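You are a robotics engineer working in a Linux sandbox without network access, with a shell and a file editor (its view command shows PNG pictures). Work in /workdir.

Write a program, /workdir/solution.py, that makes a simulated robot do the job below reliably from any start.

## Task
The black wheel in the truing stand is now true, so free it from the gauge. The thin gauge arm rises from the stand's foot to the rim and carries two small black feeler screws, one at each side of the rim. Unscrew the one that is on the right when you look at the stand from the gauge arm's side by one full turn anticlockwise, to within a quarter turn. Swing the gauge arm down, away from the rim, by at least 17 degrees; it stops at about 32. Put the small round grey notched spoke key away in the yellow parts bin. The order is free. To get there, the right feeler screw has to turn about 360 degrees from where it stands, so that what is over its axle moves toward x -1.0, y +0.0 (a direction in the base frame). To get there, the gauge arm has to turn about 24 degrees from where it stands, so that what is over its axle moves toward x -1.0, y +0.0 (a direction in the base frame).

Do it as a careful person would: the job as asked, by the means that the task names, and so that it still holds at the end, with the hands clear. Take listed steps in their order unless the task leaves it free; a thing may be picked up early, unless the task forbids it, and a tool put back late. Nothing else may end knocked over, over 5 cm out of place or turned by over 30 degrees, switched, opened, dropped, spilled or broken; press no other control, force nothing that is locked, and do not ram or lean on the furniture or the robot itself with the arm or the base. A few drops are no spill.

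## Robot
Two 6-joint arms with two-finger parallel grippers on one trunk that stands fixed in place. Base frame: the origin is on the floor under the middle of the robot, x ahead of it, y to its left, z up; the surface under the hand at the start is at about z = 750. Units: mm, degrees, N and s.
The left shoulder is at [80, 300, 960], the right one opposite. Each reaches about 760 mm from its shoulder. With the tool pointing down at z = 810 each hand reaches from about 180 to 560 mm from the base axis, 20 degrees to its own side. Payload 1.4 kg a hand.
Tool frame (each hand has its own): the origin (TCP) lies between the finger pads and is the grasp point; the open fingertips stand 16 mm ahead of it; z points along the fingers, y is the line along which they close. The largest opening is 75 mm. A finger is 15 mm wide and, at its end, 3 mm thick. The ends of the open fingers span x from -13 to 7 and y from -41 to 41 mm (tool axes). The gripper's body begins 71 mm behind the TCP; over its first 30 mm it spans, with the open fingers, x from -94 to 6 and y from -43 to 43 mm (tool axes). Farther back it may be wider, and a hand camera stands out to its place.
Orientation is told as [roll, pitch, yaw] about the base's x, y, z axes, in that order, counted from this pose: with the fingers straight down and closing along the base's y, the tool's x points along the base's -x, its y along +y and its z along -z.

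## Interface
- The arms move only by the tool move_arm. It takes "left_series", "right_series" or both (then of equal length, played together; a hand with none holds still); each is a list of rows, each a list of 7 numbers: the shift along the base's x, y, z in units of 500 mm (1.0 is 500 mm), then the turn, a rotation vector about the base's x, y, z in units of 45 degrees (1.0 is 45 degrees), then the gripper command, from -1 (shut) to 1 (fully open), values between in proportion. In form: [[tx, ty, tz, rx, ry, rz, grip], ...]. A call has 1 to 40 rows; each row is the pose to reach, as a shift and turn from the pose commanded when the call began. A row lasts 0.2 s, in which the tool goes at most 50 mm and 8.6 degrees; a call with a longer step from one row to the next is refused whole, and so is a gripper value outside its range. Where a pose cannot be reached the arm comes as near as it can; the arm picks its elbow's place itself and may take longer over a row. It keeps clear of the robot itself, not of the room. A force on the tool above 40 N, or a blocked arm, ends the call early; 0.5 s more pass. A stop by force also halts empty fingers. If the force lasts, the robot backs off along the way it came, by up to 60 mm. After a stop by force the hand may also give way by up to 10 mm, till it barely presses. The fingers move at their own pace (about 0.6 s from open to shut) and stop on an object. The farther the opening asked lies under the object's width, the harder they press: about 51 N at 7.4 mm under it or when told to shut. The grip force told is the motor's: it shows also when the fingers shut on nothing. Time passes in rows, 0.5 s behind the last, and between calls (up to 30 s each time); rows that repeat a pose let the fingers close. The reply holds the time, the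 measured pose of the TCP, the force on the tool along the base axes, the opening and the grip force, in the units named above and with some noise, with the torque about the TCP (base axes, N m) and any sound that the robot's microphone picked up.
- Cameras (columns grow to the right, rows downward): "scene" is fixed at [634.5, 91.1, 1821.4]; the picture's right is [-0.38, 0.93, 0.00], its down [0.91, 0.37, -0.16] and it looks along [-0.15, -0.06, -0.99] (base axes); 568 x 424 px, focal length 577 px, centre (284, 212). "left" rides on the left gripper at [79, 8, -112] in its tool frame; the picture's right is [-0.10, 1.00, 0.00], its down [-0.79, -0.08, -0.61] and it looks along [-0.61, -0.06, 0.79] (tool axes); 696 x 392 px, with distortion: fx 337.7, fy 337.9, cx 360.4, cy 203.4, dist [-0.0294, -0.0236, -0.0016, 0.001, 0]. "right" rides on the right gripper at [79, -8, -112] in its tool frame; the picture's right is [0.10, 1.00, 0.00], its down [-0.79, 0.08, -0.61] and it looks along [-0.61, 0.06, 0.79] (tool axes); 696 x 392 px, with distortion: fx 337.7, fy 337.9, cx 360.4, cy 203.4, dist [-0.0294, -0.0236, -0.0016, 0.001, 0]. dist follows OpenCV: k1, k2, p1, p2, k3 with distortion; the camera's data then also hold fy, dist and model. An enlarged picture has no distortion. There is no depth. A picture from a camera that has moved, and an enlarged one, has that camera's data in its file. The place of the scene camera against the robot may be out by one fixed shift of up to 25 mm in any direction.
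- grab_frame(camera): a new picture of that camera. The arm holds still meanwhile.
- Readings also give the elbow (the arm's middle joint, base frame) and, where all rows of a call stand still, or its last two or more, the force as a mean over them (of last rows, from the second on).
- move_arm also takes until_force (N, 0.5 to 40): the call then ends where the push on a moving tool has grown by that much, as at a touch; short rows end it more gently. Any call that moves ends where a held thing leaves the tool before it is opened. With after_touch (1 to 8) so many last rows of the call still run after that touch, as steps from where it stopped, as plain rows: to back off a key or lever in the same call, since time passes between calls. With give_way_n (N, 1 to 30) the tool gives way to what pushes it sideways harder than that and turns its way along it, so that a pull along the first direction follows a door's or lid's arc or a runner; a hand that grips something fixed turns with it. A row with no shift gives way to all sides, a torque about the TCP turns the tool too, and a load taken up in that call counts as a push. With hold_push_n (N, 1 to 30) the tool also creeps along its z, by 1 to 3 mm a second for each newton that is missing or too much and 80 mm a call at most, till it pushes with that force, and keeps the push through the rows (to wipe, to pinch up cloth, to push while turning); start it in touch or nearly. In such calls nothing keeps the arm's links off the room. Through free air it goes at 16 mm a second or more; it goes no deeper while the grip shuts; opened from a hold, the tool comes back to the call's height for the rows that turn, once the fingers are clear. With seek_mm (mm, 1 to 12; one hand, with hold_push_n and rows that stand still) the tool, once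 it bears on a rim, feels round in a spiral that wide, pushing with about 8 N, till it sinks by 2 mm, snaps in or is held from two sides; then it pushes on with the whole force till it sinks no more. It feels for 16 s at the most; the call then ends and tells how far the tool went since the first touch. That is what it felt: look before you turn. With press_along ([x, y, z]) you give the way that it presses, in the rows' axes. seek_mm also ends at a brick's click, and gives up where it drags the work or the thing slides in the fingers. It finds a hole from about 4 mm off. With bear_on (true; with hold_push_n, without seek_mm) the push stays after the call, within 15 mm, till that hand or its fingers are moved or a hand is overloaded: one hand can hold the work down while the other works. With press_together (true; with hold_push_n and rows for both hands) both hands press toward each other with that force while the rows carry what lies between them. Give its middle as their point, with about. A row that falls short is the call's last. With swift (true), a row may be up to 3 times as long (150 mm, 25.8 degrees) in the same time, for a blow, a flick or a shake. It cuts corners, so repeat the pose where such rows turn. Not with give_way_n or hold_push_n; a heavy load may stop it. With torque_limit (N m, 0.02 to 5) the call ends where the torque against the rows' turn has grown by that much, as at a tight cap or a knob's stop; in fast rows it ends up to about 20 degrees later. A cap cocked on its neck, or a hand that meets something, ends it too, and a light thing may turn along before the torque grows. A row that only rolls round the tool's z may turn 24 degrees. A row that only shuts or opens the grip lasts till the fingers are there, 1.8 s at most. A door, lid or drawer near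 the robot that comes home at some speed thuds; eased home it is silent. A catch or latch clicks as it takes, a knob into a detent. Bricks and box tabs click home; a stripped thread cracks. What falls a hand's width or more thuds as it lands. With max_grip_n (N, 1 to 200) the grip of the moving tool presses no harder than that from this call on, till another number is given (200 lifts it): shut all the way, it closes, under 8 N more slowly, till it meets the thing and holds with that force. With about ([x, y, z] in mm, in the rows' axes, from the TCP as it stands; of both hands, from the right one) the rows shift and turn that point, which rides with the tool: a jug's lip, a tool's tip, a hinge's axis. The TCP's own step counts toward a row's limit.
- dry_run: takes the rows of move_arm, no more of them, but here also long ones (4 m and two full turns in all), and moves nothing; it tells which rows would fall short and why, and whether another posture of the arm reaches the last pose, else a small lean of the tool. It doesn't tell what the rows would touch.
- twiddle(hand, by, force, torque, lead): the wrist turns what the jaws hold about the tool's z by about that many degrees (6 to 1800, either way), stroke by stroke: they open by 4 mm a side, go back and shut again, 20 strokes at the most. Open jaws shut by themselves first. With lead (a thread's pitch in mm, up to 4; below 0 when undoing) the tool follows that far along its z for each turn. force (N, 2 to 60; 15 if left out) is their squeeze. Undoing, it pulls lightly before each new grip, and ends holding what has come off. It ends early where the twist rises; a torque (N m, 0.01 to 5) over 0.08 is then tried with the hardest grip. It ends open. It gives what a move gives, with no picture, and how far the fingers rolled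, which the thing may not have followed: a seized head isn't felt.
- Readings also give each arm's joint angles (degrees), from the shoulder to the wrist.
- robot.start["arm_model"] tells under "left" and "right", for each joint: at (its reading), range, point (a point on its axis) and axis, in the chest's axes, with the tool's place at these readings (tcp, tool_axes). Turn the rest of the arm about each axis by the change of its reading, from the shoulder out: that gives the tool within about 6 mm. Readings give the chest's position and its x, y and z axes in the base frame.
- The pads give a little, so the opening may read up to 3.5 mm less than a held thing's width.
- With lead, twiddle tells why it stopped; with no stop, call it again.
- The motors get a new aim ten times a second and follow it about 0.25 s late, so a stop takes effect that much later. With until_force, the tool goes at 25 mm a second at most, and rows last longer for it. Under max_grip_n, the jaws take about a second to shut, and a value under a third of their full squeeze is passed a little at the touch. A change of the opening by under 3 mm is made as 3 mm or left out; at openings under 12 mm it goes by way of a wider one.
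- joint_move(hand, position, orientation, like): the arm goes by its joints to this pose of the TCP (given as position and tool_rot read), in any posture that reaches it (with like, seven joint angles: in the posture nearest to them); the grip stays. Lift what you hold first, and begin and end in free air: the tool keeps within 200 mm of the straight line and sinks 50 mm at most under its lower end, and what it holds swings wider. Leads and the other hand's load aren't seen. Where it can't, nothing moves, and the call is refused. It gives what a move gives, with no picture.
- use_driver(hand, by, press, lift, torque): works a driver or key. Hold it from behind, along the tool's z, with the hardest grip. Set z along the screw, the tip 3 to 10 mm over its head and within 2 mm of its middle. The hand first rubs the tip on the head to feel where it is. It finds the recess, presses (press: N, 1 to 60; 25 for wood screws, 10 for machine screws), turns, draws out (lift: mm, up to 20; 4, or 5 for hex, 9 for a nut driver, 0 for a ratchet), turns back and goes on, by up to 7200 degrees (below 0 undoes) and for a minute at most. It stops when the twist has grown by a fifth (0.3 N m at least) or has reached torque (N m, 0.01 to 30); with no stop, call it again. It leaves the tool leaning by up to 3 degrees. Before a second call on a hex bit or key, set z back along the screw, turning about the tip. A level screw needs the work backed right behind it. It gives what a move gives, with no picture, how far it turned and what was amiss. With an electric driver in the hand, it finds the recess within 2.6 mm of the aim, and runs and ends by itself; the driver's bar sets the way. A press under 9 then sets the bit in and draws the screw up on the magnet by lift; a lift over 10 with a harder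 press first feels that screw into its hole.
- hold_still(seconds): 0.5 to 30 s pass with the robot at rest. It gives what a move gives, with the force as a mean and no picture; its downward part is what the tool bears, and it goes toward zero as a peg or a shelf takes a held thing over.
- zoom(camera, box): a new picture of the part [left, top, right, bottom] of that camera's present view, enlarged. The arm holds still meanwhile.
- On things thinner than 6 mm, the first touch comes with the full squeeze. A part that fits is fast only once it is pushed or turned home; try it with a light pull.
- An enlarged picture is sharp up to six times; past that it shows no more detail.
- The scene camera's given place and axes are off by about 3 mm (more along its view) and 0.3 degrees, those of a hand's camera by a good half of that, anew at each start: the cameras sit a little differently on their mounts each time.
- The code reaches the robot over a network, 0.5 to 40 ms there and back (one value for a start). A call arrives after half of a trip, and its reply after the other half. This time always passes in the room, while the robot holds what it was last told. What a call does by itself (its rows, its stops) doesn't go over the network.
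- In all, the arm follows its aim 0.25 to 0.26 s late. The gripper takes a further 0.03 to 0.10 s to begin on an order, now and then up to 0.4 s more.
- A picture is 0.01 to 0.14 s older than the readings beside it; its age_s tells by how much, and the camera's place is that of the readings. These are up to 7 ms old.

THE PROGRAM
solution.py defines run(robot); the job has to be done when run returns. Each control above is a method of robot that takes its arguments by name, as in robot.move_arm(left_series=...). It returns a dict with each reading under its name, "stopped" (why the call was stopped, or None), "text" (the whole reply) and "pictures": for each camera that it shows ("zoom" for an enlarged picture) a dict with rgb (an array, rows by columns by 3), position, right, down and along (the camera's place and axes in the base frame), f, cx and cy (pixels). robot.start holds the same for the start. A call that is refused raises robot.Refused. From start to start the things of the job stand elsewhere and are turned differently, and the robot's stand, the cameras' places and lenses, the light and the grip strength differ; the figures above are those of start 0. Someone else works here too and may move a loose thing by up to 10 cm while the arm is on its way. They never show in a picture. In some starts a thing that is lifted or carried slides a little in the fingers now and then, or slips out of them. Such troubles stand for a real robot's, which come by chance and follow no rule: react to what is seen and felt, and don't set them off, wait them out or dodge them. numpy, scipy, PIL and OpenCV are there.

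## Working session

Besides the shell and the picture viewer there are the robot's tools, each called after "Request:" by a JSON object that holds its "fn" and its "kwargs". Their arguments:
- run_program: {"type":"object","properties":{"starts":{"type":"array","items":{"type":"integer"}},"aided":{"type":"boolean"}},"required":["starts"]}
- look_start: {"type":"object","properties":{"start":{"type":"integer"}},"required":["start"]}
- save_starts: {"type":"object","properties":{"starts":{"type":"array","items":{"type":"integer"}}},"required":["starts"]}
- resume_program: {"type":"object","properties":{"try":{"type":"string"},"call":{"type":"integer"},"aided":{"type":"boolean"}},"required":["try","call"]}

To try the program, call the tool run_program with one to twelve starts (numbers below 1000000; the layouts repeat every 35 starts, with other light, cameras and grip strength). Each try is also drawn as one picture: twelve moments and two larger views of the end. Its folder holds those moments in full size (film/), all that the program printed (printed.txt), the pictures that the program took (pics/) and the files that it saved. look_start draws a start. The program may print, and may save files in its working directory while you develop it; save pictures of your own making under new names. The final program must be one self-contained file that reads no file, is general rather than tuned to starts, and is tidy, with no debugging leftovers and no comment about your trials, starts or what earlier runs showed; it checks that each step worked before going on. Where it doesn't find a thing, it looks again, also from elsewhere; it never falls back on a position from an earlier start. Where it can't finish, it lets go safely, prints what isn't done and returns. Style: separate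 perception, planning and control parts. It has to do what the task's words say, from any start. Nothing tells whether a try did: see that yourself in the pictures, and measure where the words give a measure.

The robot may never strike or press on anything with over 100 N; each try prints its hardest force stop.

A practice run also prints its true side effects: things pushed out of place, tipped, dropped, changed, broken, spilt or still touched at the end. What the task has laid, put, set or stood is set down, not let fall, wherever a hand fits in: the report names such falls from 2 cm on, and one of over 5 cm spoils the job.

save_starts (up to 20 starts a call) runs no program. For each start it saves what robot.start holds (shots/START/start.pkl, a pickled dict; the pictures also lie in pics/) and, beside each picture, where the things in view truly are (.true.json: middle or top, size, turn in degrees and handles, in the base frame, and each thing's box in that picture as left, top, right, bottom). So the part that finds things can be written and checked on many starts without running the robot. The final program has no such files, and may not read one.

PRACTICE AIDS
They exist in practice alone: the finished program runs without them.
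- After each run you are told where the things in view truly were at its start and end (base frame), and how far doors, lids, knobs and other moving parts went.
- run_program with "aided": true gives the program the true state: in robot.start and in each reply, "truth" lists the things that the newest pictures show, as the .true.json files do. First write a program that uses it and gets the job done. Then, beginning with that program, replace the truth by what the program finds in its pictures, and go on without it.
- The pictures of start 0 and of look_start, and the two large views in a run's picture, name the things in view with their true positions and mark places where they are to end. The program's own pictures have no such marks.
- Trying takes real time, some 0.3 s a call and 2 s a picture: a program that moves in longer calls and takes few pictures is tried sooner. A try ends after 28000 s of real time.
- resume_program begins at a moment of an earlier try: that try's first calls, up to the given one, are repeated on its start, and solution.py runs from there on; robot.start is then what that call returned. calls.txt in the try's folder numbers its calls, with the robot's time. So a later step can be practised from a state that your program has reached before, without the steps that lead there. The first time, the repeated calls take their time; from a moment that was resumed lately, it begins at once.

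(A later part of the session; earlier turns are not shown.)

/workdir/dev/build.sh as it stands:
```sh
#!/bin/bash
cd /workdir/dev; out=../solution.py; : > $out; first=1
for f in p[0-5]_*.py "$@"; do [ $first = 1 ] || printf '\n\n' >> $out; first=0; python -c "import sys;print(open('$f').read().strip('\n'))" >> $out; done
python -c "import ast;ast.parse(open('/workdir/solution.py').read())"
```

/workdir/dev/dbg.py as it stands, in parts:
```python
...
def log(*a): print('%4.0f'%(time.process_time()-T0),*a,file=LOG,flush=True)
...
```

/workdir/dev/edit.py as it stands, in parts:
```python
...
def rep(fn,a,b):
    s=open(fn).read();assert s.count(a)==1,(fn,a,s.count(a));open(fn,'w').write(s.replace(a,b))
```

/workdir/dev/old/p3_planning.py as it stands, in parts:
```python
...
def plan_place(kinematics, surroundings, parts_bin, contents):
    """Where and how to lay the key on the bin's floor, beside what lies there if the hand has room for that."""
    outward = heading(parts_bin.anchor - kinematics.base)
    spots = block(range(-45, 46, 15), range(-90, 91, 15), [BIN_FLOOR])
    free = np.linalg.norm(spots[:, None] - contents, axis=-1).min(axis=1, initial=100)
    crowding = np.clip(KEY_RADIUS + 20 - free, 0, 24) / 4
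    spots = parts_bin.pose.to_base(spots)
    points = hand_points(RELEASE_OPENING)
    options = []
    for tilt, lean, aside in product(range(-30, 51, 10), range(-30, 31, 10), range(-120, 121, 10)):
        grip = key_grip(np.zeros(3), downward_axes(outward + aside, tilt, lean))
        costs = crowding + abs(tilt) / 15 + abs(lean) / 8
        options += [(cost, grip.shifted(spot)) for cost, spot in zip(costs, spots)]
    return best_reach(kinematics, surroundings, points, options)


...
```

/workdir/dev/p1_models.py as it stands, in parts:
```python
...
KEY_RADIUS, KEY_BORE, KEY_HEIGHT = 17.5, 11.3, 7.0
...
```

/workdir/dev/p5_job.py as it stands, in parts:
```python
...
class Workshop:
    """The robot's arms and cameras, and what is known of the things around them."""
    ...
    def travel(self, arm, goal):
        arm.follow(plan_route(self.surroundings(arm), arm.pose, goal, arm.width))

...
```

```bash
cd /workdir/dev; cat p3_planning.py p4_control.py
```

```text
# ======================================================================================
# Planning
# ======================================================================================

class Kinematics:
    """The six joints of one arm. The tool is truly turned by skew from what they give; it swivels with the arm."""

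    UPPER_ARM, FOREARM, WRIST_LINK = np.array([[264.0, 0, 0], [245.0, 0, 60.0], [74.0, 0, 0]])
    WRIST_TO_TCP = np.array([44.0, 0, 166.3])
    SHOULDER_RADIUS = 20.0
    LOW = np.array([-148.0, -88, 0, -88, 2, -118])
    HIGH = np.array([173.0, 118, 175, 88, 178, 118])

    def __init__(self, sign):
        self.sign = sign
        self.base = np.array([60.0, 300.0 * sign, 960.0])
        self.skew = np.eye(3)

    def swivel(self, position):
        return heading(position - self.base)

    def skew_at(self, position):
        swivel = turn(Z, self.swivel(position))
        return swivel @ self.skew @ swivel.swapaxes(-1, -2)

    def true_pose(self, read):
        return Pose(read.position, self.skew_at(read.position) @ read.axes)

    def read_pose(self, true):
        return Pose(true.position, self.skew_at(true.position).swapaxes(-1, -2) @ true.axes)

    def solve(self, pose):
        """The joint angles of a tool pose, or of a stack of them, and how much farther the arm could stretch."""
        axes = self.read_pose(pose).axes
        wrist = pose.position - axes @ self.WRIST_TO_TCP - self.base
        swivel = heading(wrist)
        tool_x, tool_y, tool_z = (turn(Z, -swivel) @ axes).T
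        dip = np.arctan2(-tool_z[2], tool_z[0])
        roll = np.arctan2(tool_y[0] * np.sin(dip) + tool_y[2] * np.cos(dip),
                          -tool_x[0] * np.sin(dip) - tool_x[2] * np.cos(dip))
        upper, fore, link = np.linalg.norm([self.UPPER_ARM, self.FOREARM, self.WRIST_LINK], axis=1)
        out = np.hypot(wrist[..., 0], wrist[..., 1]) - link * np.cos(dip) - self.SHOULDER_RADIUS
        up = wrist[..., 2] + link * np.sin(dip)
        bend = np.arccos(np.clip((out ** 2 + up ** 2 - upper ** 2 - fore ** 2) / (2 * upper * fore), -1, 1))
        rise = np.arctan2(up, out) + np.arctan2(fore * np.sin(bend), upper + fore * np.cos(bend))
        elbow = bend + np.arctan2(self.FOREARM[2], self.FOREARM[0])
        joints = np.degrees([-self.sign * np.radians(swivel), np.pi / 2 - rise, elbow,
                             (dip + rise - elbow + np.pi) % (2 * np.pi) - np.pi,
                             np.pi / 2 + self.sign * np.arcsin(np.clip(tool_z[1], -1, 1)), -self.sign * roll])
        return joints.T, upper + fore - np.hypot(out, up)

    def joints(self, pose):
        return self.solve(pose)[0]

    def pose(self, joints):
        axes = turn(Z, -self.sign * joints[0])
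        position = self.base + self.SHOULDER_RADIUS * axes[:, 0]
        for angle, link in zip(joints[1:4] - [90, 0, 0], (self.UPPER_ARM, self.FOREARM, self.WRIST_LINK)):
            axes = axes @ turn(Y, angle)
            position = position + axes @ link
        axes = axes @ turn(Z, self.sign * (joints[4] - 90)) @ turn(X, -self.sign * joints[5]) @ turn(Y, 90)
        return self.true_pose(Pose(position + axes @ self.WRIST_TO_TCP, axes))

    def link_points(self, stack):
        """At each pose, points on the wrist and the forearm."""
        swivel, shoulder, elbow, dip = self.joints(stack).T[:4]
        forearm = self.skew_at(stack.position) @ turn(Z, -self.sign * swivel) @ turn(Y, shoulder + elbow - 90)
        wrist = forearm @ turn(Y, dip)
        wrist_end = stack.position - stack.axes @ self.WRIST_TO_TCP
        return np.hstack([Pose(wrist_end, wrist).each_to_base(WRIST_POINTS),
                          Pose(wrist_end - wrist @ self.WRIST_LINK, forearm).each_to_base(FOREARM_POINTS)])

    def margins(self, stack):
        """By how many degrees the joints stay within their ranges at each pose; 3 mm of stretch count as one."""
        joints, slack = self.solve(stack)
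        return np.column_stack([joints - self.LOW, self.HIGH - joints, slack / 3 - 1]).min(axis=1)

    def margin(self, poses):
        return self.margins(Pose.stack(poses)).min()

    def path(self, start, goal):
        """Poses on the way along which all joints turn evenly."""
        first, last = self.joints(start), self.joints(goal)
        count = int(np.abs(last - first).max() / 6) + 1
        while True:
            path = [self.pose(joints) for joints in np.linspace(first, last, count + 1)]
            if (np.array([a.gap(b) for a, b in zip(path, path[1:])]) < (36, 7)).all():
                return path[1:]
            count += 1

    def folded(self, swivel, tilt=12, out=270, up=80):
        """The hand drawn in and raised, with the arm turned to a heading."""
        return Pose(self.base + turn(Z, swivel) @ [out, 0, up], downward_axes(swivel, tilt))

    def drawn_in(self, pose):
        return self.folded(self.swivel(pose.position))

    def parked(self):
        return self.folded(90 * self.sign)

    def lookouts(self):
        """Poses from which the hand's camera sees the near and the far parts of the table."""
        swivels = self.sign * np.array([-30, 10, 50])
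        return [self.folded(swivel, 0, 220, 35) for swivel in swivels] + [self.folded(swivel, 36) for swivel in swivels]


class Surroundings:
    """The things that an arm has to keep clear of."""

    def __init__(self, kinematics, things):
        self.kinematics, self.things = kinematics, [thing for thing in things if thing]

    def distances(self, stack, points):
        """At each pose, how far tool points and links are from the things, and all but the fingers from the table."""
        placed = np.hstack([stack.each_to_base(points), self.kinematics.link_points(stack)])
        above_table = np.minimum(np.delete(placed[..., 2], np.nonzero(points[:, 2] > -30), 1) - TABLE_Z, Solid.FAR)
        return np.hstack([above_table] + [thing.distance(placed) for thing in self.things])

    def clearance(self, poses, points):
        return self.distances(Pose.stack(poses), points).min()


def straight_path(start, goal, step=30.0, step_angle=6.0):
    distance, angle = start.gap(goal)
    count = int(max(distance / step, angle / step_angle)) + 1
    return [start.toward(goal, part) for part in np.arange(1, count + 1) / count]


def arc_path(start, centre, axis, degrees, step):
    count = int(abs(degrees) / step) + 1
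    return [start.turned(centre, turn(axis, angle)) for angle in np.linspace(0, degrees, count + 1)]


def plan_route(surroundings, start, goal, width):
    """The first way between two poses that keeps well clear, else the clearest one."""
    def above(pose):
        return pose.shifted(max(0.0, TABLE_Z + 220 - pose.position[2]) * Z)

    kinematics, points = surroundings.kinematics, hand_points(width)
    drawn_in = kinematics.drawn_in
    wanted = surroundings.clearance([start, goal], points) - 3
    routes = []
    for stops in ([], [above(goal)], [above(start), above(goal)], [drawn_in(goal), above(goal)],
                  [above(start), drawn_in(start), drawn_in(goal), above(goal)], [drawn_in(start), drawn_in(goal)]):
        stops = [start] + [stop for stop in stops if kinematics.margin([stop]) > 4] + [goal]
        path = [pose for a, b in zip(stops, stops[1:]) for pose in kinematics.path(a, b)]
        routes.append((surroundings.clearance(path, points), path))
        if routes[-1][0] >= wanted:
            break
    clearance, path = max(routes, key=lambda route: route[0])
    if clearance < min(6, surroundings.clearance([start], points) - 1):
        raise Trouble("no clear way for the arm")
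    return path


def downward_axes(yaw, tilt, lean=0.0):
    """Tool axes with the fingers down; tilt swings them away from the camera's side, lean sideways."""
    return turn(Z, yaw) @ turn(Y, -tilt) @ turn(X, lean) @ TOOL_DOWN


class Reach(namedtuple("Reach", "top bottom")):
    """A straight way down for the tool, given in the frame of the thing that it leads to."""

    def at(self, thing, part):
        """The tool pose a part of the way up from the bottom."""
        local = self.bottom.toward(self.top, part)
        return Pose(thing.pose.to_base(local.position), thing.pose.axes @ local.axes)


LEAST_ROOM, NEEDED_ROOM, AMPLE_ROOM, BLIND_ROOM = 5.0, 16.0, 22.0, 32.0
LEAST_MARGIN, NEEDED_MARGIN, AMPLE_MARGIN = 1.0, 5.0, 14.0
REACH_HEIGHT = 160.0
YAW_RANGES = [(-50, 50), (-140, -50), (50, 140)]
WAY_BOUNDS = [(-40, 100), (-60, 60), (-25, 30)]
KEY_OPENING, RELEASE_OPENING = 56.0, 44.0


def key_grips(undersides, axes):
    """A stack of tool poses with the lowest part of the fingertips beside the middle of the key's underside."""
    tips = axes @ block((-5.5, 5.5), (-KEY_RADIUS, KEY_RADIUS), [FINGERTIP]).T
    return Pose(undersides - np.column_stack([tips[:, :2].mean(axis=2), tips[:, 2].min(axis=1)]), axes)


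def off_sight(pose, thing):
    """By how many degrees the hand's camera misses having a thing just ahead of the fingers; also for a stack."""
    x, _, z = (np.einsum("...i,...ij->...j", thing.anchor - pose.position, pose.axes) - CAMERA_ON_TOOL).T
    return np.maximum(np.abs(np.degrees(np.arctan2(-x, z)) - 23) - 6, 0)


def plan_lookout(surroundings, top, thing):
    """The pose nearest to the top of a reach from which the hand's camera has a thing in sight."""
    kinematics = surroundings.kinematics
    outward = turn(Z, kinematics.swivel(thing.anchor))
    places = thing.anchor + block(range(-200, 1, 25), (-50, 0, 50), (180, 210)) @ outward.T
    attitudes = [outward @ downward_axes(*angles) for angles in product(range(-90, 91, 30), range(-10, 31, 10))]
    poses = [top] + [Pose(*pair) for pair in product(places, attitudes)]
    stack = Pose.stack(poses)
    usable = (off_sight(stack, thing) < 5) & (kinematics.margins(stack) > NEEDED_MARGIN - 2)
    usable &= surroundings.distances(stack, hand_points(KEY_OPENING)).min(axis=1) > BLIND_ROOM
    return min(compress(poses, usable), key=lambda pose: np.dot(top.gap(pose), (1, 2)), default=top)


def plan_reach(surroundings, thing, points, regions, cost):
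    """The way down to a spot on a thing that gives the hand and the joints most room for its cost, or None.

    Each region bounds the spot's x and y and the hand's tilt, lean and yaw; cost judges the first four.
    """
    kinematics = surroundings.kinematics
    outward = turn(Z, kinematics.swivel(thing.anchor))

    def poses(choices, part):
        x, y, tilt, lean, yaw, back, aside, raised = choices
        spots = thing.pose.to_base(np.column_stack([x, y, np.full(len(x), thing.FLOOR)]))
        bottom = key_grips(spots, outward @ downward_axes(yaw, tilt, lean))
        way = np.column_stack([-back, aside, np.full(len(x), REACH_HEIGHT)]) @ outward.T
        return Pose(bottom.position + part * way, bottom.axes @ turn(Y, -part * raised))

    def measures(choices):
        """The hand's least room, how much of it is short of room, and the joints' least margin."""
        margin = np.minimum(*(kinematics.margins(poses(choices, part)) for part in (0, 1)))
        room, crowding, near = np.zeros(len(margin)), np.full(len(margin), 100.0), margin > -5
        distances = np.hstack([surroundings.distances(poses(choices[:, near], part), points)
                               for part in (0, 0.12, 0.3, 0.55, 0.9)])
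        room[near] = distances.min(axis=1)
        crowding[near] = np.sqrt(np.maximum(NEEDED_ROOM - distances, 0).sum(axis=1))
        return room, crowding, margin

    def loss(choices):
        room, crowding, margin = measures(choices)
        awkward = np.hypot(*choices[5:7]) / 50 + np.abs(choices[7]) / 15 + np.abs(choices[4]) / 50
        awkward += cost(*choices[:4]) + np.minimum(off_sight(poses(choices, 1), thing), 25) / 4
        needed = 2 * np.minimum(room, NEEDED_ROOM) - crowding + 7 * np.minimum(margin, NEEDED_MARGIN)
        return awkward - needed - np.minimum(room, AMPLE_ROOM) - np.minimum(margin, AMPLE_MARGIN) / 2

    results = []
    for _ in range(2):
        results += [differential_evolution(loss, region + WAY_BOUNDS, popsize=10, maxiter=60, seed=RANDOM,
                                           polish=False, vectorized=True, updating="deferred") for region in regions]
        best = min(results, key=attrgetter("fun")).x[:, None]
        room, _, margin = measures(best)
        if room > NEEDED_ROOM:
            break
    if room < LEAST_ROOM or margin < LEAST_MARGIN:
        return None
    ends = (poses(best, part) for part in (1, 0))
    return Reach(*(Pose(thing.pose.to_local(end.position[0]), thing.pose.axes.T @ end.axes[0]) for end in ends))


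def plan_pick(surroundings, key):
    sight = np.linspace(CAMERA_ON_TOOL, [0, 0, 0], 15)
    points = np.vstack([hand_points(KEY_OPENING), sight])
    regions = [[(0, 0), (0, 0), (-25, 45), (0, 0), yaws] for yaws in YAW_RANGES]
    return plan_reach(surroundings, key, points, regions, lambda x, y, tilt, lean: np.abs(tilt) / 5)


def plan_place(surroundings, parts_bin):
    """How to lay the key on the bin's floor, beside what lies there if the hand has room for that."""
    def cost(x, y, tilt, lean):
        free = np.hypot(x - parts_bin.contents[:, :1], y - parts_bin.contents[:, 1:2]).min(axis=0, initial=100)
        return np.clip(KEY_RADIUS + 20 - free, 0, 24) / 6 + np.abs(tilt) / 15 + np.abs(lean) / 10

    key = tube(KEY_RADIUS - 5, [FINGERTIP - 3], 12)
    regions = [[(-40, 40), (-82, 82), (-30, 30), (-30, 30), yaws] for yaws in YAW_RANGES]
    regions += [[(-40, 40), end, (30, 52), (-30, 30), YAW_RANGES[0]] for end in ((-82, -60), (60, 82))]
    points = np.vstack([hand_points(RELEASE_OPENING), key])
    return plan_reach(surroundings, parts_bin, points, regions, cost)


KNOB_ON_PADS = np.array([-1.0, 0.0, 7.0])
KnobPlan = namedtuple("KnobPlan", "slant pitch merit")


def knob_grip(stand, plan):
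    """The tool on the right knob, slanted from the screw's axis and pitched about it."""
    axes = stand.pose.axes @ turn(Y, plan.pitch) @ turn(Z, -plan.slant) @ np.column_stack([-X, Z, Y])
    return Pose(stand.knob - axes @ KNOB_ON_PADS, axes)


def swing_path(stand, grip, degrees):
    return arc_path(grip, stand.pose.position, -stand.axis, degrees, 2.0)


def unscrew_path(stand, grip, degrees):
    return arc_path(grip, stand.knob, -stand.axis, degrees, 5.0)


def retreat_path(stand, grip, distance):
    return straight_path(grip, grip.backed(distance), 10)


def plan_knob_move(kinematics, stand, path_for, amount):
    """The grip that leaves the joints most room in a move with the knob, or None."""
    plans = []
    for slant, pitch in product((45, 60, 75, 90), np.arange(0, 100, 3.0)):
        path = path_for(stand, knob_grip(stand, KnobPlan(slant, pitch, 0)), amount)
        margin = kinematics.margin(path[::4] + path[-1:])
        if margin > 2:
            plans.append(KnobPlan(slant, pitch, min(margin, 20) - slant / 10 - abs(pitch - 45) / 30))
    return max(plans, key=attrgetter("merit"), default=None)


# ======================================================================================
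# Control
# ======================================================================================

class Camera:
    """A camera of the robot, giving pictures without distortion; its axes are off by about TILT degrees."""

    TILT = 0.3

    def __init__(self, robot, name):
        self.robot, self.name = robot, name
        self.lens = View(robot.start["pictures"][name])
        self.shift = np.zeros(3)

    def _take(self, box):
        view = View(self.robot.zoom(camera=self.name, box=box)["pictures"]["zoom"])
        view.pose = view.pose.shifted(self.shift)
        return view

    def view(self):
        return self._take([0, 0, *self.lens.size.tolist()])

    def enlarged(self, earlier, point, radius):
        """A picture of a radius (mm) round a point, aimed by an earlier view from the same place."""
        self.lens.pose, size = earlier.pose, self.lens.size
        half = size / 2 * np.clip(2 * radius * self.lens.scale(point) / size[1], 1 / 6, 1)
        centre = np.clip(self.lens.project(point), half, size - half)
        return self._take([int(round(value)) for value in np.r_[centre - half, centre + half]])


class Arm(Camera):
    """One arm with its gripper and camera. Its joints are soft, so the command leads them by their friction."""

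    TILT = 3.0
    LONGEST_ROW = 48.0, 8.4
    MOST_LEAD, MOST_MISS, MOST_SKEW = 60.0, 16.0, 12.0
    FRICTION = np.array([0.12, 0.65, 0.3, 0.25, 0.18, 0.2])

    def __init__(self, robot, name, sign):
        super().__init__(robot, name)
        self.kinematics = Kinematics(sign)
        self._read(robot.start)
        self.command, self.opening = self.pose, FULL_OPENING
        self.camera_error = np.zeros(3)

    def _read(self, reply):
        rotation = Rotation.from_euler("xyz", reply[f"{self.name}_tool_rot"], degrees=True).as_matrix()
        self.pose = self.kinematics.true_pose(Pose(np.array(reply[f"{self.name}_position"]), rotation @ TOOL_DOWN))
        self.width = reply[f"{self.name}_width"]

    def _take(self, box):
        view = super()._take(box)
        view.pose = view.pose.turned(self.pose.position, self.kinematics.skew_at(self.pose.position))
        view.pose = view.pose.shifted(-self.pose.axes @ self.camera_error)
        view.hide([self.pose.to_base(piece) for piece in hand_pieces(self.width, self.opening == 0)])
        return view

    def calibrate_camera(self):
        self.camera_error += find_fingertips(self.view(), self.pose)

    def align(self, seen, true_axes):
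        """Correct the tool's axes by a thing whose true axes are known; gives that thing, corrected too."""
        kinematics, rotation = self.kinematics, true_axes @ seen.pose.axes.T
        swivel = turn(Z, kinematics.swivel(self.pose.position))
        skew = swivel.T @ rotation @ swivel @ kinematics.skew
        if np.linalg.norm(turn_vector(skew)) > self.MOST_SKEW:
            return seen
        readings = [kinematics.read_pose(pose) for pose in (self.pose, self.command)]
        kinematics.skew = skew
        self.pose, self.command = map(kinematics.true_pose, readings)
        return seen._replace(pose=seen.pose.turned(self.pose.position, rotation))

    def _play(self, commands):
        aims = [self.kinematics.read_pose(self.command)]
        for command in commands:
            aims += straight_path(aims[-1], self.kinematics.read_pose(command), *self.LONGEST_ROW)
        for first in range(0, len(aims) - 1, 40):
            start, *batch = aims[first:first + 41]
            rows = [np.r_[(aim.position - start.position) / 500, turn_vector(aim.axes @ start.axes.T) / 45,
                          2 * self.opening / FULL_OPENING - 1].tolist() for aim in batch]
            reply = self.robot.move_arm(**{f"{self.name}_series": rows})
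            self._read(reply)
            stopped = reply["stopped"] or "short by" in reply["text"] and "a pose is out of reach"
            self.command = self.pose if stopped else self.kinematics.true_pose(batch[-1])
            if stopped:
                raise Trouble(f"the {self.name} arm didn't get there: {stopped}")

    def follow(self, path):
        joints = np.array([self.kinematics.joints(pose) for pose in [self.pose] + path])
        lead, commands = np.zeros(6), []
        for step, aim in zip(np.diff(joints, axis=0), joints[1:]):
            lead = np.clip(lead + 8 * step, -self.FRICTION, self.FRICTION)
            commands.append(self.kinematics.pose(aim + lead))
        self._play(commands + commands[-1:])

    def move(self, goal, step=25.0):
        """Go straight through free air."""
        self.follow(straight_path(self.pose, goal, step))
        if self.pose.gap(goal)[0] > self.MOST_MISS:
            raise Trouble(f"something is in the way of the {self.name} arm")

    def leave(self, near, far):
        """Draw back, slowly at first, and all the way even if the move is stopped once."""
        try:
            self.follow(straight_path(self.pose, near, 8) + straight_path(near, far, 18))
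        except Trouble:
            self.move(far, 12)

    def settle(self, goal):
        """Make up for what the soft joints leave of a move through free air."""
        aim = self.kinematics.joints(goal)
        for _ in range(3):
            if self.pose.gap(goal)[0] < 1.2:
                return
            present = self.kinematics.joints(self.pose)
            way, lead = np.sign(aim - present), self.kinematics.joints(self.command) - present
            lead = np.where(np.abs(aim - present) > 0.05, way * np.maximum(way * lead, self.FRICTION), lead / 2)
            command = self.kinematics.pose(aim + lead)
            self._play(straight_path(self.command, command) + [command])

    def insist(self, goal, way):
        """Push on along a way till the hand has brought something stiff to the goal."""
        for _ in range(5):
            lag = (goal.position - self.pose.position) @ way
            if lag < 4 or (self.command.position - self.pose.position) @ way > self.MOST_LEAD:
                return
            command = self.command.shifted(min(lag, 15) * way)
            self._play(straight_path(self.command, command, 4) + [command])

    def relax(self):
        """Stop pressing."""
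        self._play(straight_path(self.command, self.pose, 10))

    def feel_down(self, depth):
        """Lower the hand in short steps till it lags behind them, then ease off; tells whether it touched."""
        start = self.pose
        for step in np.arange(3, depth, 3):
            self.follow([start.shifted(-step * Z)])
            if step - (start.position - self.pose.position)[2] > 4.5:
                self.relax()
                return True
        return False

    def jump(self, goal):
        """Go by the robot's own joint motion, which also tells exactly what is commanded."""
        rotation = Rotation.from_matrix(self.kinematics.read_pose(goal).axes @ TOOL_DOWN)
        self._read(self.robot.joint_move(hand=self.name, position=goal.position.tolist(),
                                         orientation=rotation.as_euler("xyz", degrees=True).tolist()))
        self.command = goal

    def set_opening(self, opening):
        self.opening = opening
        self._play([self.command] * 4)

    def holds(self, width):
        return self.opening == 0 and -6 < self.width - width < 4
```

```bash
cd /workdir/dev; cat p5_job.py; cat dbg.py; cat edit.py; cat brief.sh
```

```text
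# ======================================================================================
# The job
# ======================================================================================

SWING, LEAST_SWING, ASKED_SWING = 24.0, 20.0, 17.0
FULL_TURN, STROKE, TURN_TOLERANCE = 360.0, 60.0, 15.0
KNOB_OPENING, KNOB_STANDOFF, VIEWING_DISTANCE = 50.0, 15.0, 130.0
ATTEMPTS, MOST_GRIPS = 6, 14


class Workshop:
    """The robot's arms and cameras, and what is known of the things around them."""

    def __init__(self, robot):
        self.scene = Camera(robot, "scene")
        self.arms = [Arm(robot, "left", 1), Arm(robot, "right", -1)]
        self.stand = self.bin = None

    def prepare(self):
        for arm in self.arms:
            arm.calibrate_camera()
        for arm in self.arms:
            arm.follow(arm.kinematics.path(arm.pose, arm.kinematics.drawn_in(arm.pose)))
            arm.jump(arm.kinematics.parked())

    def correct(self, shift):
        """Allow for the scene camera's standing off its given place, in what it has shown and will show."""
        self.scene.shift += shift
        self.stand, self.bin = (thing._replace(pose=thing.pose.shifted(shift)) for thing in (self.stand, self.bin))

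    def surroundings(self, arm):
        return Surroundings(arm.kinematics, [self.stand, self.bin])

    def travel(self, arm, goal):
        arm.follow(plan_route(self.surroundings(arm), arm.pose, goal, arm.width))

    def park(self):
        for arm in self.arms:
            parked = arm.kinematics.parked()
            if arm.pose.gap(parked)[0] > 30:
                self.travel(arm, parked)
                arm.jump(parked)

    def search(self, name, finder):
        """What a finder gives with the scene camera, or else with a hand's camera from several places."""
        found = finder(self.scene) or finder(self.scene)
        for arm in self.arms:
            for lookout in arm.kinematics.lookouts():
                if not found:
                    self.travel(arm, lookout)
                    found = finder(arm)
            self.park()
        if not found:
            raise Trouble(f"the {name} is nowhere to be seen")
        return found

    def find_stand(self):
        self.stand = self.stand or self.search("truing stand", find_stand)

    def nearest_arm(self, point):
        return min(self.arms, key=lambda arm: np.linalg.norm(point - arm.kinematics.base))


class KeyErrand:
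    """Puts the spoke key away in the parts bin."""

    name = "the spoke key is not put away"

    def __init__(self, shop):
        self.shop = shop
        self.picked_from = None
        self.likely_shift = 32.0

    def attempt(self):
        shop = self.shop
        shop.find_stand()
        shop.bin = shop.search("parts bin", find_bin)
        if not self.holder():
            key = self.find()
            if shop.bin.encloses(key.anchor):
                return
            self.pick(Key.at(key.anchor))
        if not shop.bin.encloses((self.place(self.holder()) or self.find()).anchor):
            raise Trouble("the key didn't stay in the bin")

    def find(self):
        self.shop.park()
        return self.shop.search("spoke key", partial(find_key, first=self.shop.bin.anchor))

    def holder(self):
        return next((arm for arm in self.shop.arms if arm.holds(2 * KEY_RADIUS)), None)

    def go_over(self, arm, thing, plan, look):
        """Bring the hand over a thing; gives a reach for it, and the thing as that hand sees it."""
        shop = self.shop
        for _ in range(3):
            reach = plan(shop.surroundings(arm), thing)
            if not reach:
                break
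            shop.travel(arm, plan_lookout(shop.surroundings(arm), reach.at(thing, 1), thing))
            expected, thing = thing, look(arm, thing)
            distance, angle = thing.pose.gap(expected.pose)
            margin = arm.kinematics.margin([reach.at(thing, 0), reach.at(thing, 1)])
            if distance < 30 and angle < 20 and margin > LEAST_MARGIN:
                return reach, thing
        raise Trouble("the hand can't reach there")

    @staticmethod
    def look_at_key(arm, key, shift):
        seen = key_near(arm, arm.view(), key.anchor, 3.5 * shift, shift).thing
        seen = seen and arm.align(seen, np.eye(3))
        if not seen or seen.pose.gap(key.pose)[0] > 3 * shift:
            raise Trouble("the key is no longer where it was")
        return seen

    def first_look_at_key(self, arm, key):
        """A small shift of the key is put down to the scene camera; a larger one has to be seen twice for that."""
        seen = self.look_at_key(arm, key, 18)
        shift = (seen.anchor - key.anchor) * [1, 1, 0]
        if np.linalg.norm(shift) > self.likely_shift:
            self.likely_shift += 15
            raise Trouble("the key is no longer where it was")
        self.shop.correct(shift)
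        return seen

    def look_at_bin(self, arm, parts_bin, shift=16):
        seen, cover = fit_bin(arm.view(), parts_bin, shift, shift / 4, 0.015)
        if cover < GOOD_COVER:
            raise Trouble("the bin is no longer where it was")
        self.shop.bin = arm.align(seen, turn(Z, seen.yaw))
        return self.shop.bin

    def pick(self, known):
        arm = self.shop.nearest_arm(self.shop.bin.anchor)
        arm.set_opening(KEY_OPENING)
        reach, key = self.go_over(arm, known, plan_pick, self.first_look_at_key)
        self.shop.travel(arm, reach.at(key, 1))
        try:
            for part in (0.5, 0.15):
                arm.move(reach.at(key, part))
                key = self.look_at_key(arm, key, 6)
            arm.move(reach.at(key, 0.035), 8)
            arm.settle(reach.at(key, 0.035))
            arm.feel_down(24)
            self.picked_from = arm.pose
            arm.set_opening(0)
            if not self.holder():
                arm.set_opening(KEY_OPENING)
        finally:
            arm.leave(reach.at(key, 0.2), reach.at(key, 1))
        if not self.holder():
            raise Trouble("the key didn't come up with the fingers")

    def place(self, arm):
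        """Lay the key on the bin's floor; gives it as the hand then sees it, or None where a wall is in the way."""
        shop = self.shop
        reach, parts_bin = self.go_over(arm, shop.bin, plan_place, self.look_at_bin)
        shop.travel(arm, reach.at(parts_bin, 1))
        try:
            for part in (1, 0.65):
                arm.move(reach.at(parts_bin, part))
                if off_sight(arm.pose, parts_bin) < 12:
                    parts_bin = self.look_at_bin(arm, parts_bin, 4)
            arm.move(reach.at(parts_bin, 0.1), 12)
            arm.feel_down(36)
            if not self.holder():
                raise Trouble("the key slipped from the fingers")
            if (arm.pose.position - reach.at(parts_bin, 0).position)[2] > 28:
                raise Trouble("the hand was held up over the bin's floor")
            arm.set_opening(RELEASE_OPENING)
        finally:
            arm.leave(reach.at(parts_bin, 0.2), reach.at(parts_bin, 1))
        return key_near(arm, arm.view(), reach.at(parts_bin, 0).to_base(FINGERTIP * Z), 30, 6).thing

    def let_go(self):
        """Put a key that is still held back where it was taken."""
        arm = self.holder()
        if arm:
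            self.shop.travel(arm, self.picked_from.shifted(REACH_HEIGHT * Z))
            arm.move(self.picked_from.shifted(10 * Z))
            arm.feel_down(30)
            arm.set_opening(KEY_OPENING)
            arm.move(self.picked_from.shifted(REACH_HEIGHT * Z))


class GaugeErrand:
    """Swings the gauge arm down and unscrews its right feeler screw, both by that screw's knob."""

    name = "the wheel is not freed from the gauge"

    def __init__(self, shop):
        self.shop = shop
        self.arm = None
        self.turned = 0.0

    def attempt(self):
        self.shop.find_stand()
        self.survey()
        self.approach()
        try:
            self.work()
        finally:
            self.withdraw()
        self.shop.park()
        self.survey()
        if self.shop.stand.swing < ASKED_SWING:
            raise Trouble("the gauge arm didn't stay down")

    def work(self):
        for _ in range(MOST_GRIPS):
            swing, left = self.shop.stand.swing, FULL_TURN - self.turned
            if swing < LEAST_SWING:
                self.move_knob(swing_path, SWING - swing)
            elif left > TURN_TOLERANCE:
                self.move_knob(unscrew_path, min(left, STROKE))
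            else:
                return
        raise Trouble("the knob doesn't follow the hand")

    def survey(self):
        """See from above, with the hands clear, whether the gauge arm stands as it is believed to."""
        stand = self.shop.stand
        swing = measure_swing(self.shop.scene, stand)
        if abs(swing - stand.swing) > 3:
            self.shop.stand = stand._replace(swing=swing)

    def plan(self, path_for, amount):
        plan = plan_knob_move(self.arm.kinematics, self.shop.stand, path_for, amount)
        if not plan:
            raise Trouble("the hand can't follow the knob")
        return plan

    def look(self, shift, angle, swing):
        """Find the gauge anew with the hand's camera, given by how much its place, axes and swing may be off."""
        stand = self.shop.stand
        swing = swing if stand.swing else 0.05
        for wider in (1, 2):
            spread = stand_spread(wider * shift, angle, wider * swing)
            seen, score = fit_stand(self.arm, self.arm.view(), stand, spread)
            if score > GOOD_FIT:
                self.shop.stand = self.arm.align(seen, stand.pose.axes)
                return
        raise Trouble("the gauge is not where it was expected")

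    def approach(self):
        shop = self.shop

        def suitability(arm):
            plan = plan_knob_move(arm.kinematics, shop.stand, swing_path, max(SWING - shop.stand.swing, 1))
            return plan.merit if plan else -np.inf

        self.arm = max(shop.arms, key=suitability)
        plan = self.plan(retreat_path, VIEWING_DISTANCE)
        self.arm.set_opening(KNOB_OPENING)
        shop.travel(self.arm, knob_grip(shop.stand, plan).backed(VIEWING_DISTANCE))
        self.look(20, 4, 8)
        self.arm.move(knob_grip(shop.stand, plan).backed(50))
        self.look(5, 1.5, 2)

    def take_knob(self, path_for, degrees):
        """Shut the fingers on the knob, in a grip that suits the move to come."""
        shop, arm = self.shop, self.arm
        plan = self.plan(path_for, degrees)
        arm.move(knob_grip(shop.stand, plan).shifted(-KNOB_STANDOFF * shop.stand.axis))
        self.look(4, 1.5, 1)
        grip = knob_grip(shop.stand, plan)
        arm.move(grip, 8)
        arm.settle(grip)
        arm.set_opening(0)

    def move_knob(self, path_for, degrees):
        """Carry the knob along a path, book how far the gauge arm and the screw went with the hand, and let go."""
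        shop, arm = self.shop, self.arm
        self.take_knob(path_for, degrees)
        start, gripped = arm.pose, arm.holds(KNOB_DIAMETER)
        try:
            if gripped:
                path = path_for(shop.stand, start, degrees)
                arm.follow(path[1:])
                if path_for is swing_path:
                    arm.insist(path[-1], unit(path[-1].position - path[-2].position))
                arm.relax()
        finally:
            if gripped:
                swung = shop.stand.swing_between(*(pose.to_base(KNOB_ON_PADS) for pose in (start, arm.pose)))
                self.turned += -turn_vector(arm.pose.axes @ start.axes.T) @ shop.stand.axis - swung
                shop.stand = shop.stand._replace(swing=shop.stand.swing + swung)
            arm.set_opening(KNOB_OPENING)
            arm.move(arm.pose.shifted(-KNOB_STANDOFF * shop.stand.axis))
        if path_for is swing_path or self.turned > FULL_TURN - TURN_TOLERANCE:
            self.look(5, 2, 2)

    def withdraw(self):
        plan = self.plan(retreat_path, VIEWING_DISTANCE)
        self.arm.move(knob_grip(self.shop.stand, plan).backed(VIEWING_DISTANCE))

    def let_go(self):
        if self.arm:
            self.arm.set_opening(KNOB_OPENING)


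def carry_out(errand, shop, failures):
    """Try an errand till it is done, with the arms drawn back between tries; gives what went wrong last, or None."""
    trouble = None
    for _ in range(ATTEMPTS):
        try:
            shop.park()
            errand.attempt()
            return None
        except failures as error:
            trouble = error
    with suppress(*failures):
        errand.let_go()
    return trouble


def run(robot):
    failures = (Trouble, robot.Refused)
    shop = Workshop(robot)
    with suppress(*failures):
        shop.prepare()
    for errand in (KeyErrand(shop), GaugeErrand(shop)):
        trouble = carry_out(errand, shop, failures)
        if trouble:
            print(f"Not done: {errand.name} ({trouble})")
    with suppress(*failures):
        shop.park()
import pickle,time,functools,traceback
np.set_printoptions(precision=1,suppress=True,linewidth=200)
LOG=open('log.txt','w');T0=time.process_time()
def log(*a): print('%4.0f'%(time.process_time()-T0),*a,file=LOG,flush=True)
SHOTS=[];STATE={}
def wrap(owner,name,after):
    get=(lambda:owner[name]) if isinstance(owner,dict) else (lambda:owner.__dict__[name])
    f=get();static=isinstance(f,staticmethod);f=f.__func__ if static else f
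    @functools.wraps(f)
    def g(*a,**k):
        try: r=f(*a,**k)
        except Exception as e:
            log('EXC',name,repr(e)[:200]);raise
        after(r,*a,**k);return r
    g=staticmethod(g) if static else g
    if isinstance(owner,dict): owner[name]=g
    else: setattr(owner,name,g)
G=globals()
def att(p): e=Rotation.from_matrix(p.axes@TOOL_DOWN).as_euler('xyz',degrees=True);return np.array([e[2],-e[1],e[0]])
wrap(Arm,'_read',lambda r,a,reply:setattr(a,'reply',reply))
def take(v,cam,box):
    v.n=len(SHOTS);v.cam=cam;SHOTS.append(dict(tag=cam.name,view=v,fits=[],tool=tuple(getattr(cam,'pose',v.pose)),width=getattr(cam,'width',0)))
wrap(Camera,'_take',take)
def note(v,thing,score): SHOTS[v.n]['fits'].append((type(thing).__name__,tuple(thing.pose),tuple(thing[1:]),score))
def dump():
    out=[]
    for s in SHOTS:
        v=s['view'];out.append(dict(s,view=None,pose=tuple(v.pose),focal=v.focal,centre=v.centre,png=cv2.imencode('.png',v.rgb.astype(np.uint8))[1],hidden=cv2.imencode('.png',v.hidden)[1]))
    pickle.dump(out,open('shots.pkl','wb'))
def _fs(r,cam,wide,prior,*a):
    note(wide,*r)
    if len(SHOTS)>wide.n+1: note(SHOTS[wide.n+1]['view'],*r)
    log('#%d stand %.2f'%(wide.n,r.score),'knob',r.thing.knob,'d',r.thing.knob-prior.knob,'rot',turn_vector(r.thing.pose.axes@prior.pose.axes.T),'swing %.1f backed %.2f'%r.thing[1:])
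wrap(G,'fit_stand',_fs)
wrap(G,'measure_swing',lambda r,c,s:log('survey %.1f believed %.1f'%(r,s.swing)))
wrap(Workshop,'correct',lambda r,s,d:log('correct',d))
def _fb(r,v,prior,*a): note(v,*r);log('#%d bin %.3f'%(v.n,r.score),r.thing.anchor,'yaw %.1f'%heading(r.thing.pose.axes[:,0]),'d',r.thing.anchor-prior.anchor,'rot',turn_vector(r.thing.pose.axes@prior.pose.axes.T))
wrap(G,'fit_bin',_fb)
def _fk(r,v,prior,*a): note(v,*r);log('#%d key %.2f'%(v.n,r.score),r.thing.anchor,'d',r.thing.anchor-prior.anchor,'rot',turn_vector(r.thing.pose.axes))
wrap(G,'fit_key',_fk)
wrap(Arm,'align',lambda r,a,*x:log('   skew',turn_vector(a.kinematics.skew),'anchor',r.anchor,'in tool',a.pose.to_local(r.anchor)))
wrap(Arm,'calibrate_camera',lambda r,a:log(a.name,'cam err',a.camera_error))
def _pr(r,S,thing,pts,*a):
    kin=S.kinematics
    if not r: return log('NO PLAN')
    ps=[r.at(thing,x) for x in np.linspace(0,1,11)];log('reach',ps[0].position,att(ps[0]),'top',ps[-1].position,att(ps[-1]),'room %.0f margin %.0f'%(S.clearance(ps,pts),kin.margin(ps)))
wrap(G,'plan_reach',_pr)
wrap(G,'plan_knob_move',lambda r,k,s,p,d:log('knobplan',k.sign,p.__name__,'%.1f'%d,r and np.array(r)))
def _fo(r,a,path):
    R=a.reply;h=a.name
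    log('  ',h[0],'t%.0f'%R['t'],len(path),'at',a.pose.position,'miss',a.pose.position-path[-1].position,'%.1f'%a.pose.gap(path[-1])[1],'w',a.width,'F',np.array(R[h+'_wrist_force']))
wrap(Arm,'follow',_fo)
wrap(Arm,'insist',lambda r,a,g,w:log('   insisted',a.pose.position-g.position,'lead',a.command.position-a.pose.position,a.reply[a.name+'_wrist_force']))
wrap(Arm,'relax',lambda r,a:log('   relaxed',a.pose.position))
wrap(Arm,'settle',lambda r,a,g:log('   settled',a.pose.position-g.position))
wrap(Arm,'feel_down',lambda r,a,d:log('touch',r,a.pose.position))
wrap(Arm,'set_opening',lambda r,a,o:log('opening',o,'->',a.width,a.reply[a.name+'_grasp_force']))
wrap(GaugeErrand,'move_knob',lambda r,e,*a:log('turned %.1f swing %.1f'%(e.turned,e.shop.stand.swing)))
for c in (KeyErrand,GaugeErrand): wrap(c,'attempt',lambda r,e:log('DONE',type(e).__name__))
wrap(Workshop,'park',lambda r,s:None)
_run=run
def run(robot):
    try: _run(robot)
    finally:
        if SHOTS[-1]['tag']!='scene': robot.zoom(camera='scene',box=[0,0,568,424])
        dump();t=open('log.txt').read();print('pics',len(SHOTS),'cpu %.0f'%(time.process_time()-T0),[l[5:110] for l in t.split('\n') if 'EXC attempt' in l or 'EXC park' in l])
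def sub(fn,a,b,new):
    s=open(fn).read();i=s.index(a);j=s.index(b,i) if b else len(s);open(fn,'w').write(s[:i]+new+s[j:])
def rep(fn,a,b):
    s=open(fn).read();assert s.count(a)==1,(fn,a,s.count(a));open(fn,'w').write(s.replace(a,b))
#!/bin/bash
# key lines of the latest run of each start
for s in "$@"; do d=$(ls -d /workdir/runs/*_start$s | tail -1); echo "== $s"; grep -E "reach|touch|EXC|NO PLAN|opening 0|skew" $d/log.txt | sed -n '1,/DONE Key/p' | head -${N:-16} | cut -c1-135; done
```

```bash
cd /workdir/dev; mkdir -p old/v20; cp p*.py old/v20/
python - <<'E'
exec(open('edit.py').read())
rep('p3_planning.py',"np.clip(KEY_RADIUS + 20 - free, 0, 24) / 6","np.clip(KEY_RADIUS + 20 - free, 0, 24) / 4")
rep('p5_job.py',"""                if not found:
                    self.travel(arm, lookout)
                    found = finder(arm)
""","""                if not found:
                    with suppress(Trouble):
                        self.travel(arm, lookout)
                        found = finder(arm)
""")
E
cat > x_blind.py <<'E'
_search=Workshop.search
_blinded=set()
def _s(self,name,finder):
    def f(cam):
        if cam is self.scene and name not in _blinded: return None
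        r=finder(cam);log('SEARCH',name,cam.name,None if r is None else r.anchor);return r
    r=_search(self,name,f)
    _blinded.add(name)
    return r
Workshop.search=_s
E
./build.sh dbg.py x_blind.py; cat t_plan.py | head -40; ls ../runs | tail -5
```

```text
exec(open('/workdir/dev/devlib.py').read())
kin=Kinematics(1)
def att(p):
    e=Rotation.from_matrix(p.axes@TOOL_DOWN).as_euler('xyz',degrees=True);return np.round([e[2],-e[1],e[0]]).astype(int)
for s in map(int,sys.argv[1:] or range(35)):
    st,b=true_stand(s),true_bin(s);T=truth_of(s);key=Key.at(T['round spoke key']['centre']);S=Surroundings(kin,[st,b])
    W=[t['centre'] for c in ['scene','left'] for t in json.load(open(f'/workdir/shots/{s}/pics/000_{c}.true.json'))['things'] if t['name']=='axle washer']
    W=b.pose.to_local(W);C=np.vstack([W+turn(Z,a)@[11,0,0] for a in range(0,360,45)])
    t0=time.time();p=plan_pick(S,key);t1=time.time();q=plan_place(S,b._replace(contents=C));t2=time.time()
    def info(r,th,w):
        if not r: return None
        ps=[r.at(th,x) for x in np.linspace(0,1,21)]
        return '%s room %.0f marg %.0f top %s'%(att(ps[0]),S.clearance(ps,hand_points(w)),kin.margin(ps),(ps[-1].position-ps[0].position)[:2].round().astype(int))
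    for r,th in ((p,key),(q,b)):
        top=r.at(th,1);L=plan_lookout(S,top,th);route=plan_route(S,L,top,34)
        print('   sight',[int(off_sight(r.at(th,x),th)) for x in (1,.65)],'lookout',(L.position-top.position).astype(int),att(L),int(off_sight(L,th)),'route',len(route),int(S.clearance(route,hand_points(34))),end='')
    print()
    sp=q and q.bottom.to_base([0,0,16])[:2]
    print(s,'pick',info(p,key,56),'| bin',b.anchor[:2].astype(int),int(T['yellow parts bin']['yaw']),q and sp.astype(int),info(q,b,45),q and int(np.linalg.norm(C[:,:2]-sp,axis=1).min()),'%.0f %.0f'%(t1-t0,t2-t1),flush=True)
020_start74
020_start89
020_start90
020_start91
020_start93
```

Request:
{"fn": "run_program", "kwargs": {"starts": [111,114,118]}}

```text
start 111: the program ran to its end; ended at 303 s after 199 calls; force stops 0; side effects: none; picture: runs/021_start111/film.png
truly, at the start (base frame, mm): right feeler screw middle [664.0, -107.0, 1020.0], turned to -0.0 degrees (shut 2160.0, open -1440.0); gauge arm middle [737.0, -47.0, 916.0], turned to 0.5 degrees (shut 0.0, open 32.0); round spoke key middle [576.0, 98.0, 753.0], turned -106.0 degrees; yellow parts bin middle [599.0, 269.0, 812.0], turned 6.0 degrees; axle washer middle [611.0, 270.0, 755.0], turned 6.0 degrees; spoke nipple middle [702.0, -56.0, 981.0], turned to -15.0 degrees (shut 720.0, open -900.0); thick cardboard core middle [799.0, -310.0, 787.0], turned -90.0 degrees; left feeler screw middle [663.0, -13.0, 1025.0], turned to 0.0 degrees (shut 2160.0, open -1440.0); spoke nipple middle [732.0, -58.0, 950.0], turned to -190.0 degrees (shut 720.0, open -900.0); narrow clear bag middle [744.0, 76.0, 772.0]
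truly, at the end (base frame, mm): right feeler screw middle [607.0, -102.0, 944.0], turned to -341.5 degrees (shut 2160.0, open -1440.0); gauge arm middle [714.0, -44.0, 874.0], turned to 21.8 degrees (shut 0.0, open 32.0); round spoke key middle [621.0, 249.0, 759.0], turned 134.0 degrees; yellow parts bin middle [599.0, 269.0, 812.0], turned 6.0 degrees
truly, parts that move: right feeler screw turns from 2160 (shut) to -1440 (open) degrees: -0 at the start, -341.5 to 0.3 on the way, -341.5 at the end; gauge arm turns from 0 (shut) to 32 (open) degrees: 0.5 at the start, 0.5 to 21.8 on the way, 21.8 at the end; spoke nipple turns from 720 (shut) to -900 (open) degrees: -15 at the start, -15 to -15 on the way, -15 at the end; left feeler screw turns from 2160 (shut) to -1440 (open) degrees: 0 at the start, 0 to 0 on the way, 0 at the end; spoke nipple turns from 720 (shut) to -900 (open) degrees: -190 at the start, -190 to -190 on the way, -190 at the end; spoke nipple turns from 720 (shut) to -900 (open) degrees: 0 at the start, 0 to 0 on the way, 0 at the end; spoke nipple turns from 720 (shut) to -900 (open) degrees: 0 at the start, 0 to 0 on the way, 0 at the end; spoke nipple turns from 720 (shut) to -900 (open) degrees: 0 at the start, 0 to 0 on the way, 0 at the end
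pics 75 cpu 75 []

start 114: the program ran to its end; ended at 299 s after 216 calls; force stops 0; side effects: none; picture: runs/021_start114/film.png
truly, at the start (base frame, mm): right feeler screw middle [664.0, -57.0, 1020.0], turned to -0.0 degrees (shut 2160.0, open -1440.0); gauge arm middle [737.0, 3.0, 916.0], turned to 0.5 degrees (shut 0.0, open 32.0); round spoke key middle [525.0, 124.0, 753.0], turned 22.0 degrees; yellow parts bin middle [597.0, 303.0, 812.0], turned 104.0 degrees; axle washer middle [542.0, 254.0, 755.0], turned 104.0 degrees; axle washer middle [566.0, 283.0, 755.0], turned 104.0 degrees; axle washer middle [594.0, 315.0, 755.0], turned 104.0 degrees; left feeler screw middle [663.0, 37.0, 1025.0], turned to 0.0 degrees (shut 2160.0, open -1440.0); narrow clear bag middle [744.0, 126.0, 772.0]; thick cardboard core middle [799.0, -260.0, 787.0], turned -90.0 degrees; spoke nipple middle [702.0, -6.0, 981.0], turned to -15.0 degrees (shut 720.0, open -900.0)
truly, at the end (base frame, mm): right feeler screw middle [603.0, -53.0, 932.0], turned to -361.8 degrees (shut 2160.0, open -1440.0); gauge arm middle [714.0, 6.0, 867.0], turned to 24.9 degrees (shut 0.0, open 32.0); round spoke key middle [681.0, 321.0, 757.0], turned 60.0 degrees; yellow parts bin middle [597.0, 303.0, 812.0], turned 104.0 degrees
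truly, parts that move: right feeler screw turns from 2160 (shut) to -1440 (open) degrees: -0 at the start, -361.9 to 1.9 on the way, -361.8 at the end; gauge arm turns from 0 (shut) to 32 (open) degrees: 0.5 at the start, 0.5 to 24.9 on the way, 24.9 at the end; left feeler screw turns from 2160 (shut) to -1440 (open) degrees: 0 at the start, 0 to 0 on the way, 0 at the end; spoke nipple turns from 720 (shut) to -900 (open) degrees: -15 at the start, -15 to -15 on the way, -15 at the end; spoke nipple turns from 720 (shut) to -900 (open) degrees: 0 at the start, 0 to 0 on the way, 0 at the end; spoke nipple turns from 720 (shut) to -900 (open) degrees: -15 at the start, -15 to -15 on the way, -15 at the end; spoke nipple turns from 720 (shut) to -900 (open) degrees: 0 at the start, 0 to 0 on the way, 0 at the end; spoke nipple turns from 720 (shut) to -900 (open) degrees: 0 at the start, 0 to 0 on the way, 0 at the end
pics 98 cpu 69 ["EXC attempt Trouble('the key is no longer where it was')"]

start 118: the program ran to its end; ended at 359 s after 304 calls; force stops 0; side effects: none; picture: runs/021_start118/film.png
truly, at the start (base frame, mm): right feeler screw middle [664.0, -7.0, 1020.0], turned to -0.0 degrees (shut 2160.0, open -1440.0); gauge arm middle [737.0, 53.0, 916.0], turned to 0.5 degrees (shut 0.0, open 32.0); round spoke key middle [559.0, 202.0, 753.0], turned -99.0 degrees; yellow parts bin middle [614.0, 356.0, 812.0], turned 109.0 degrees; axle washer middle [564.0, 302.0, 755.0], turned 109.0 degrees; axle washer middle [557.0, 368.0, 755.0], turned 109.0 degrees; axle washer middle [585.0, 333.0, 755.0], turned 109.0 degrees; axle washer middle [610.0, 367.0, 755.0], turned 109.0 degrees; left feeler screw middle [663.0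, 87.0, 1025.0], turned to 0.0 degrees (shut 2160.0, open -1440.0); narrow clear bag middle [744.0, 176.0, 772.0]; spoke nipple middle [702.0, 44.0, 981.0], turned to -15.0 degrees (shut 720.0, open -900.0); thick cardboard core middle [799.0, -210.0, 787.0], turned -90.0 degrees
truly, at the end (base frame, mm): right feeler screw middle [605.0, -3.0, 938.0], turned to -357.4 degrees (shut 2160.0, open -1440.0); gauge arm middle [714.0, 56.0, 871.0], turned to 23.4 degrees (shut 0.0, open 32.0); round spoke key middle [700.0, 384.0, 757.0], turned 42.0 degrees; yellow parts bin middle [614.0, 356.0, 812.0], turned 109.0 degrees
truly, parts that move: right feeler screw turns from 2160 (shut) to -1440 (open) degrees: -0 at the start, -357.4 to 0.1 on the way, -357.4 at the end; gauge arm turns from 0 (shut) to 32 (open) degrees: 0.5 at the start, 0.5 to 23.5 on the way, 23.4 at the end; left feeler screw turns from 2160 (shut) to -1440 (open) degrees: 0 at the start, 0 to 0 on the way, 0 at the end; spoke nipple turns from 720 (shut) to -900 (open) degrees: -15 at the start, -220 to -15 on the way, -15 at the end; spoke nipple turns from 720 (shut) to -900 (open) degrees: 0 at the start, 0 to 0 on the way, 0 at the end; spoke nipple turns from 720 (shut) to -900 (open) degrees: -15 at the start, -15 to -15 on the way, -15 at the end; spoke nipple turns from 720 (shut) to -900 (open) degrees: 0 at the start, 0 to 0 on the way, 0 at the end; spoke nipple turns from 720 (shut) to -900 (open) degrees: 0 at the start, 0 to 0 on the way, 0 at the end
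pics 182 cpu 122 ['EXC attempt Trouble("the hand can\'t reach there")']
```

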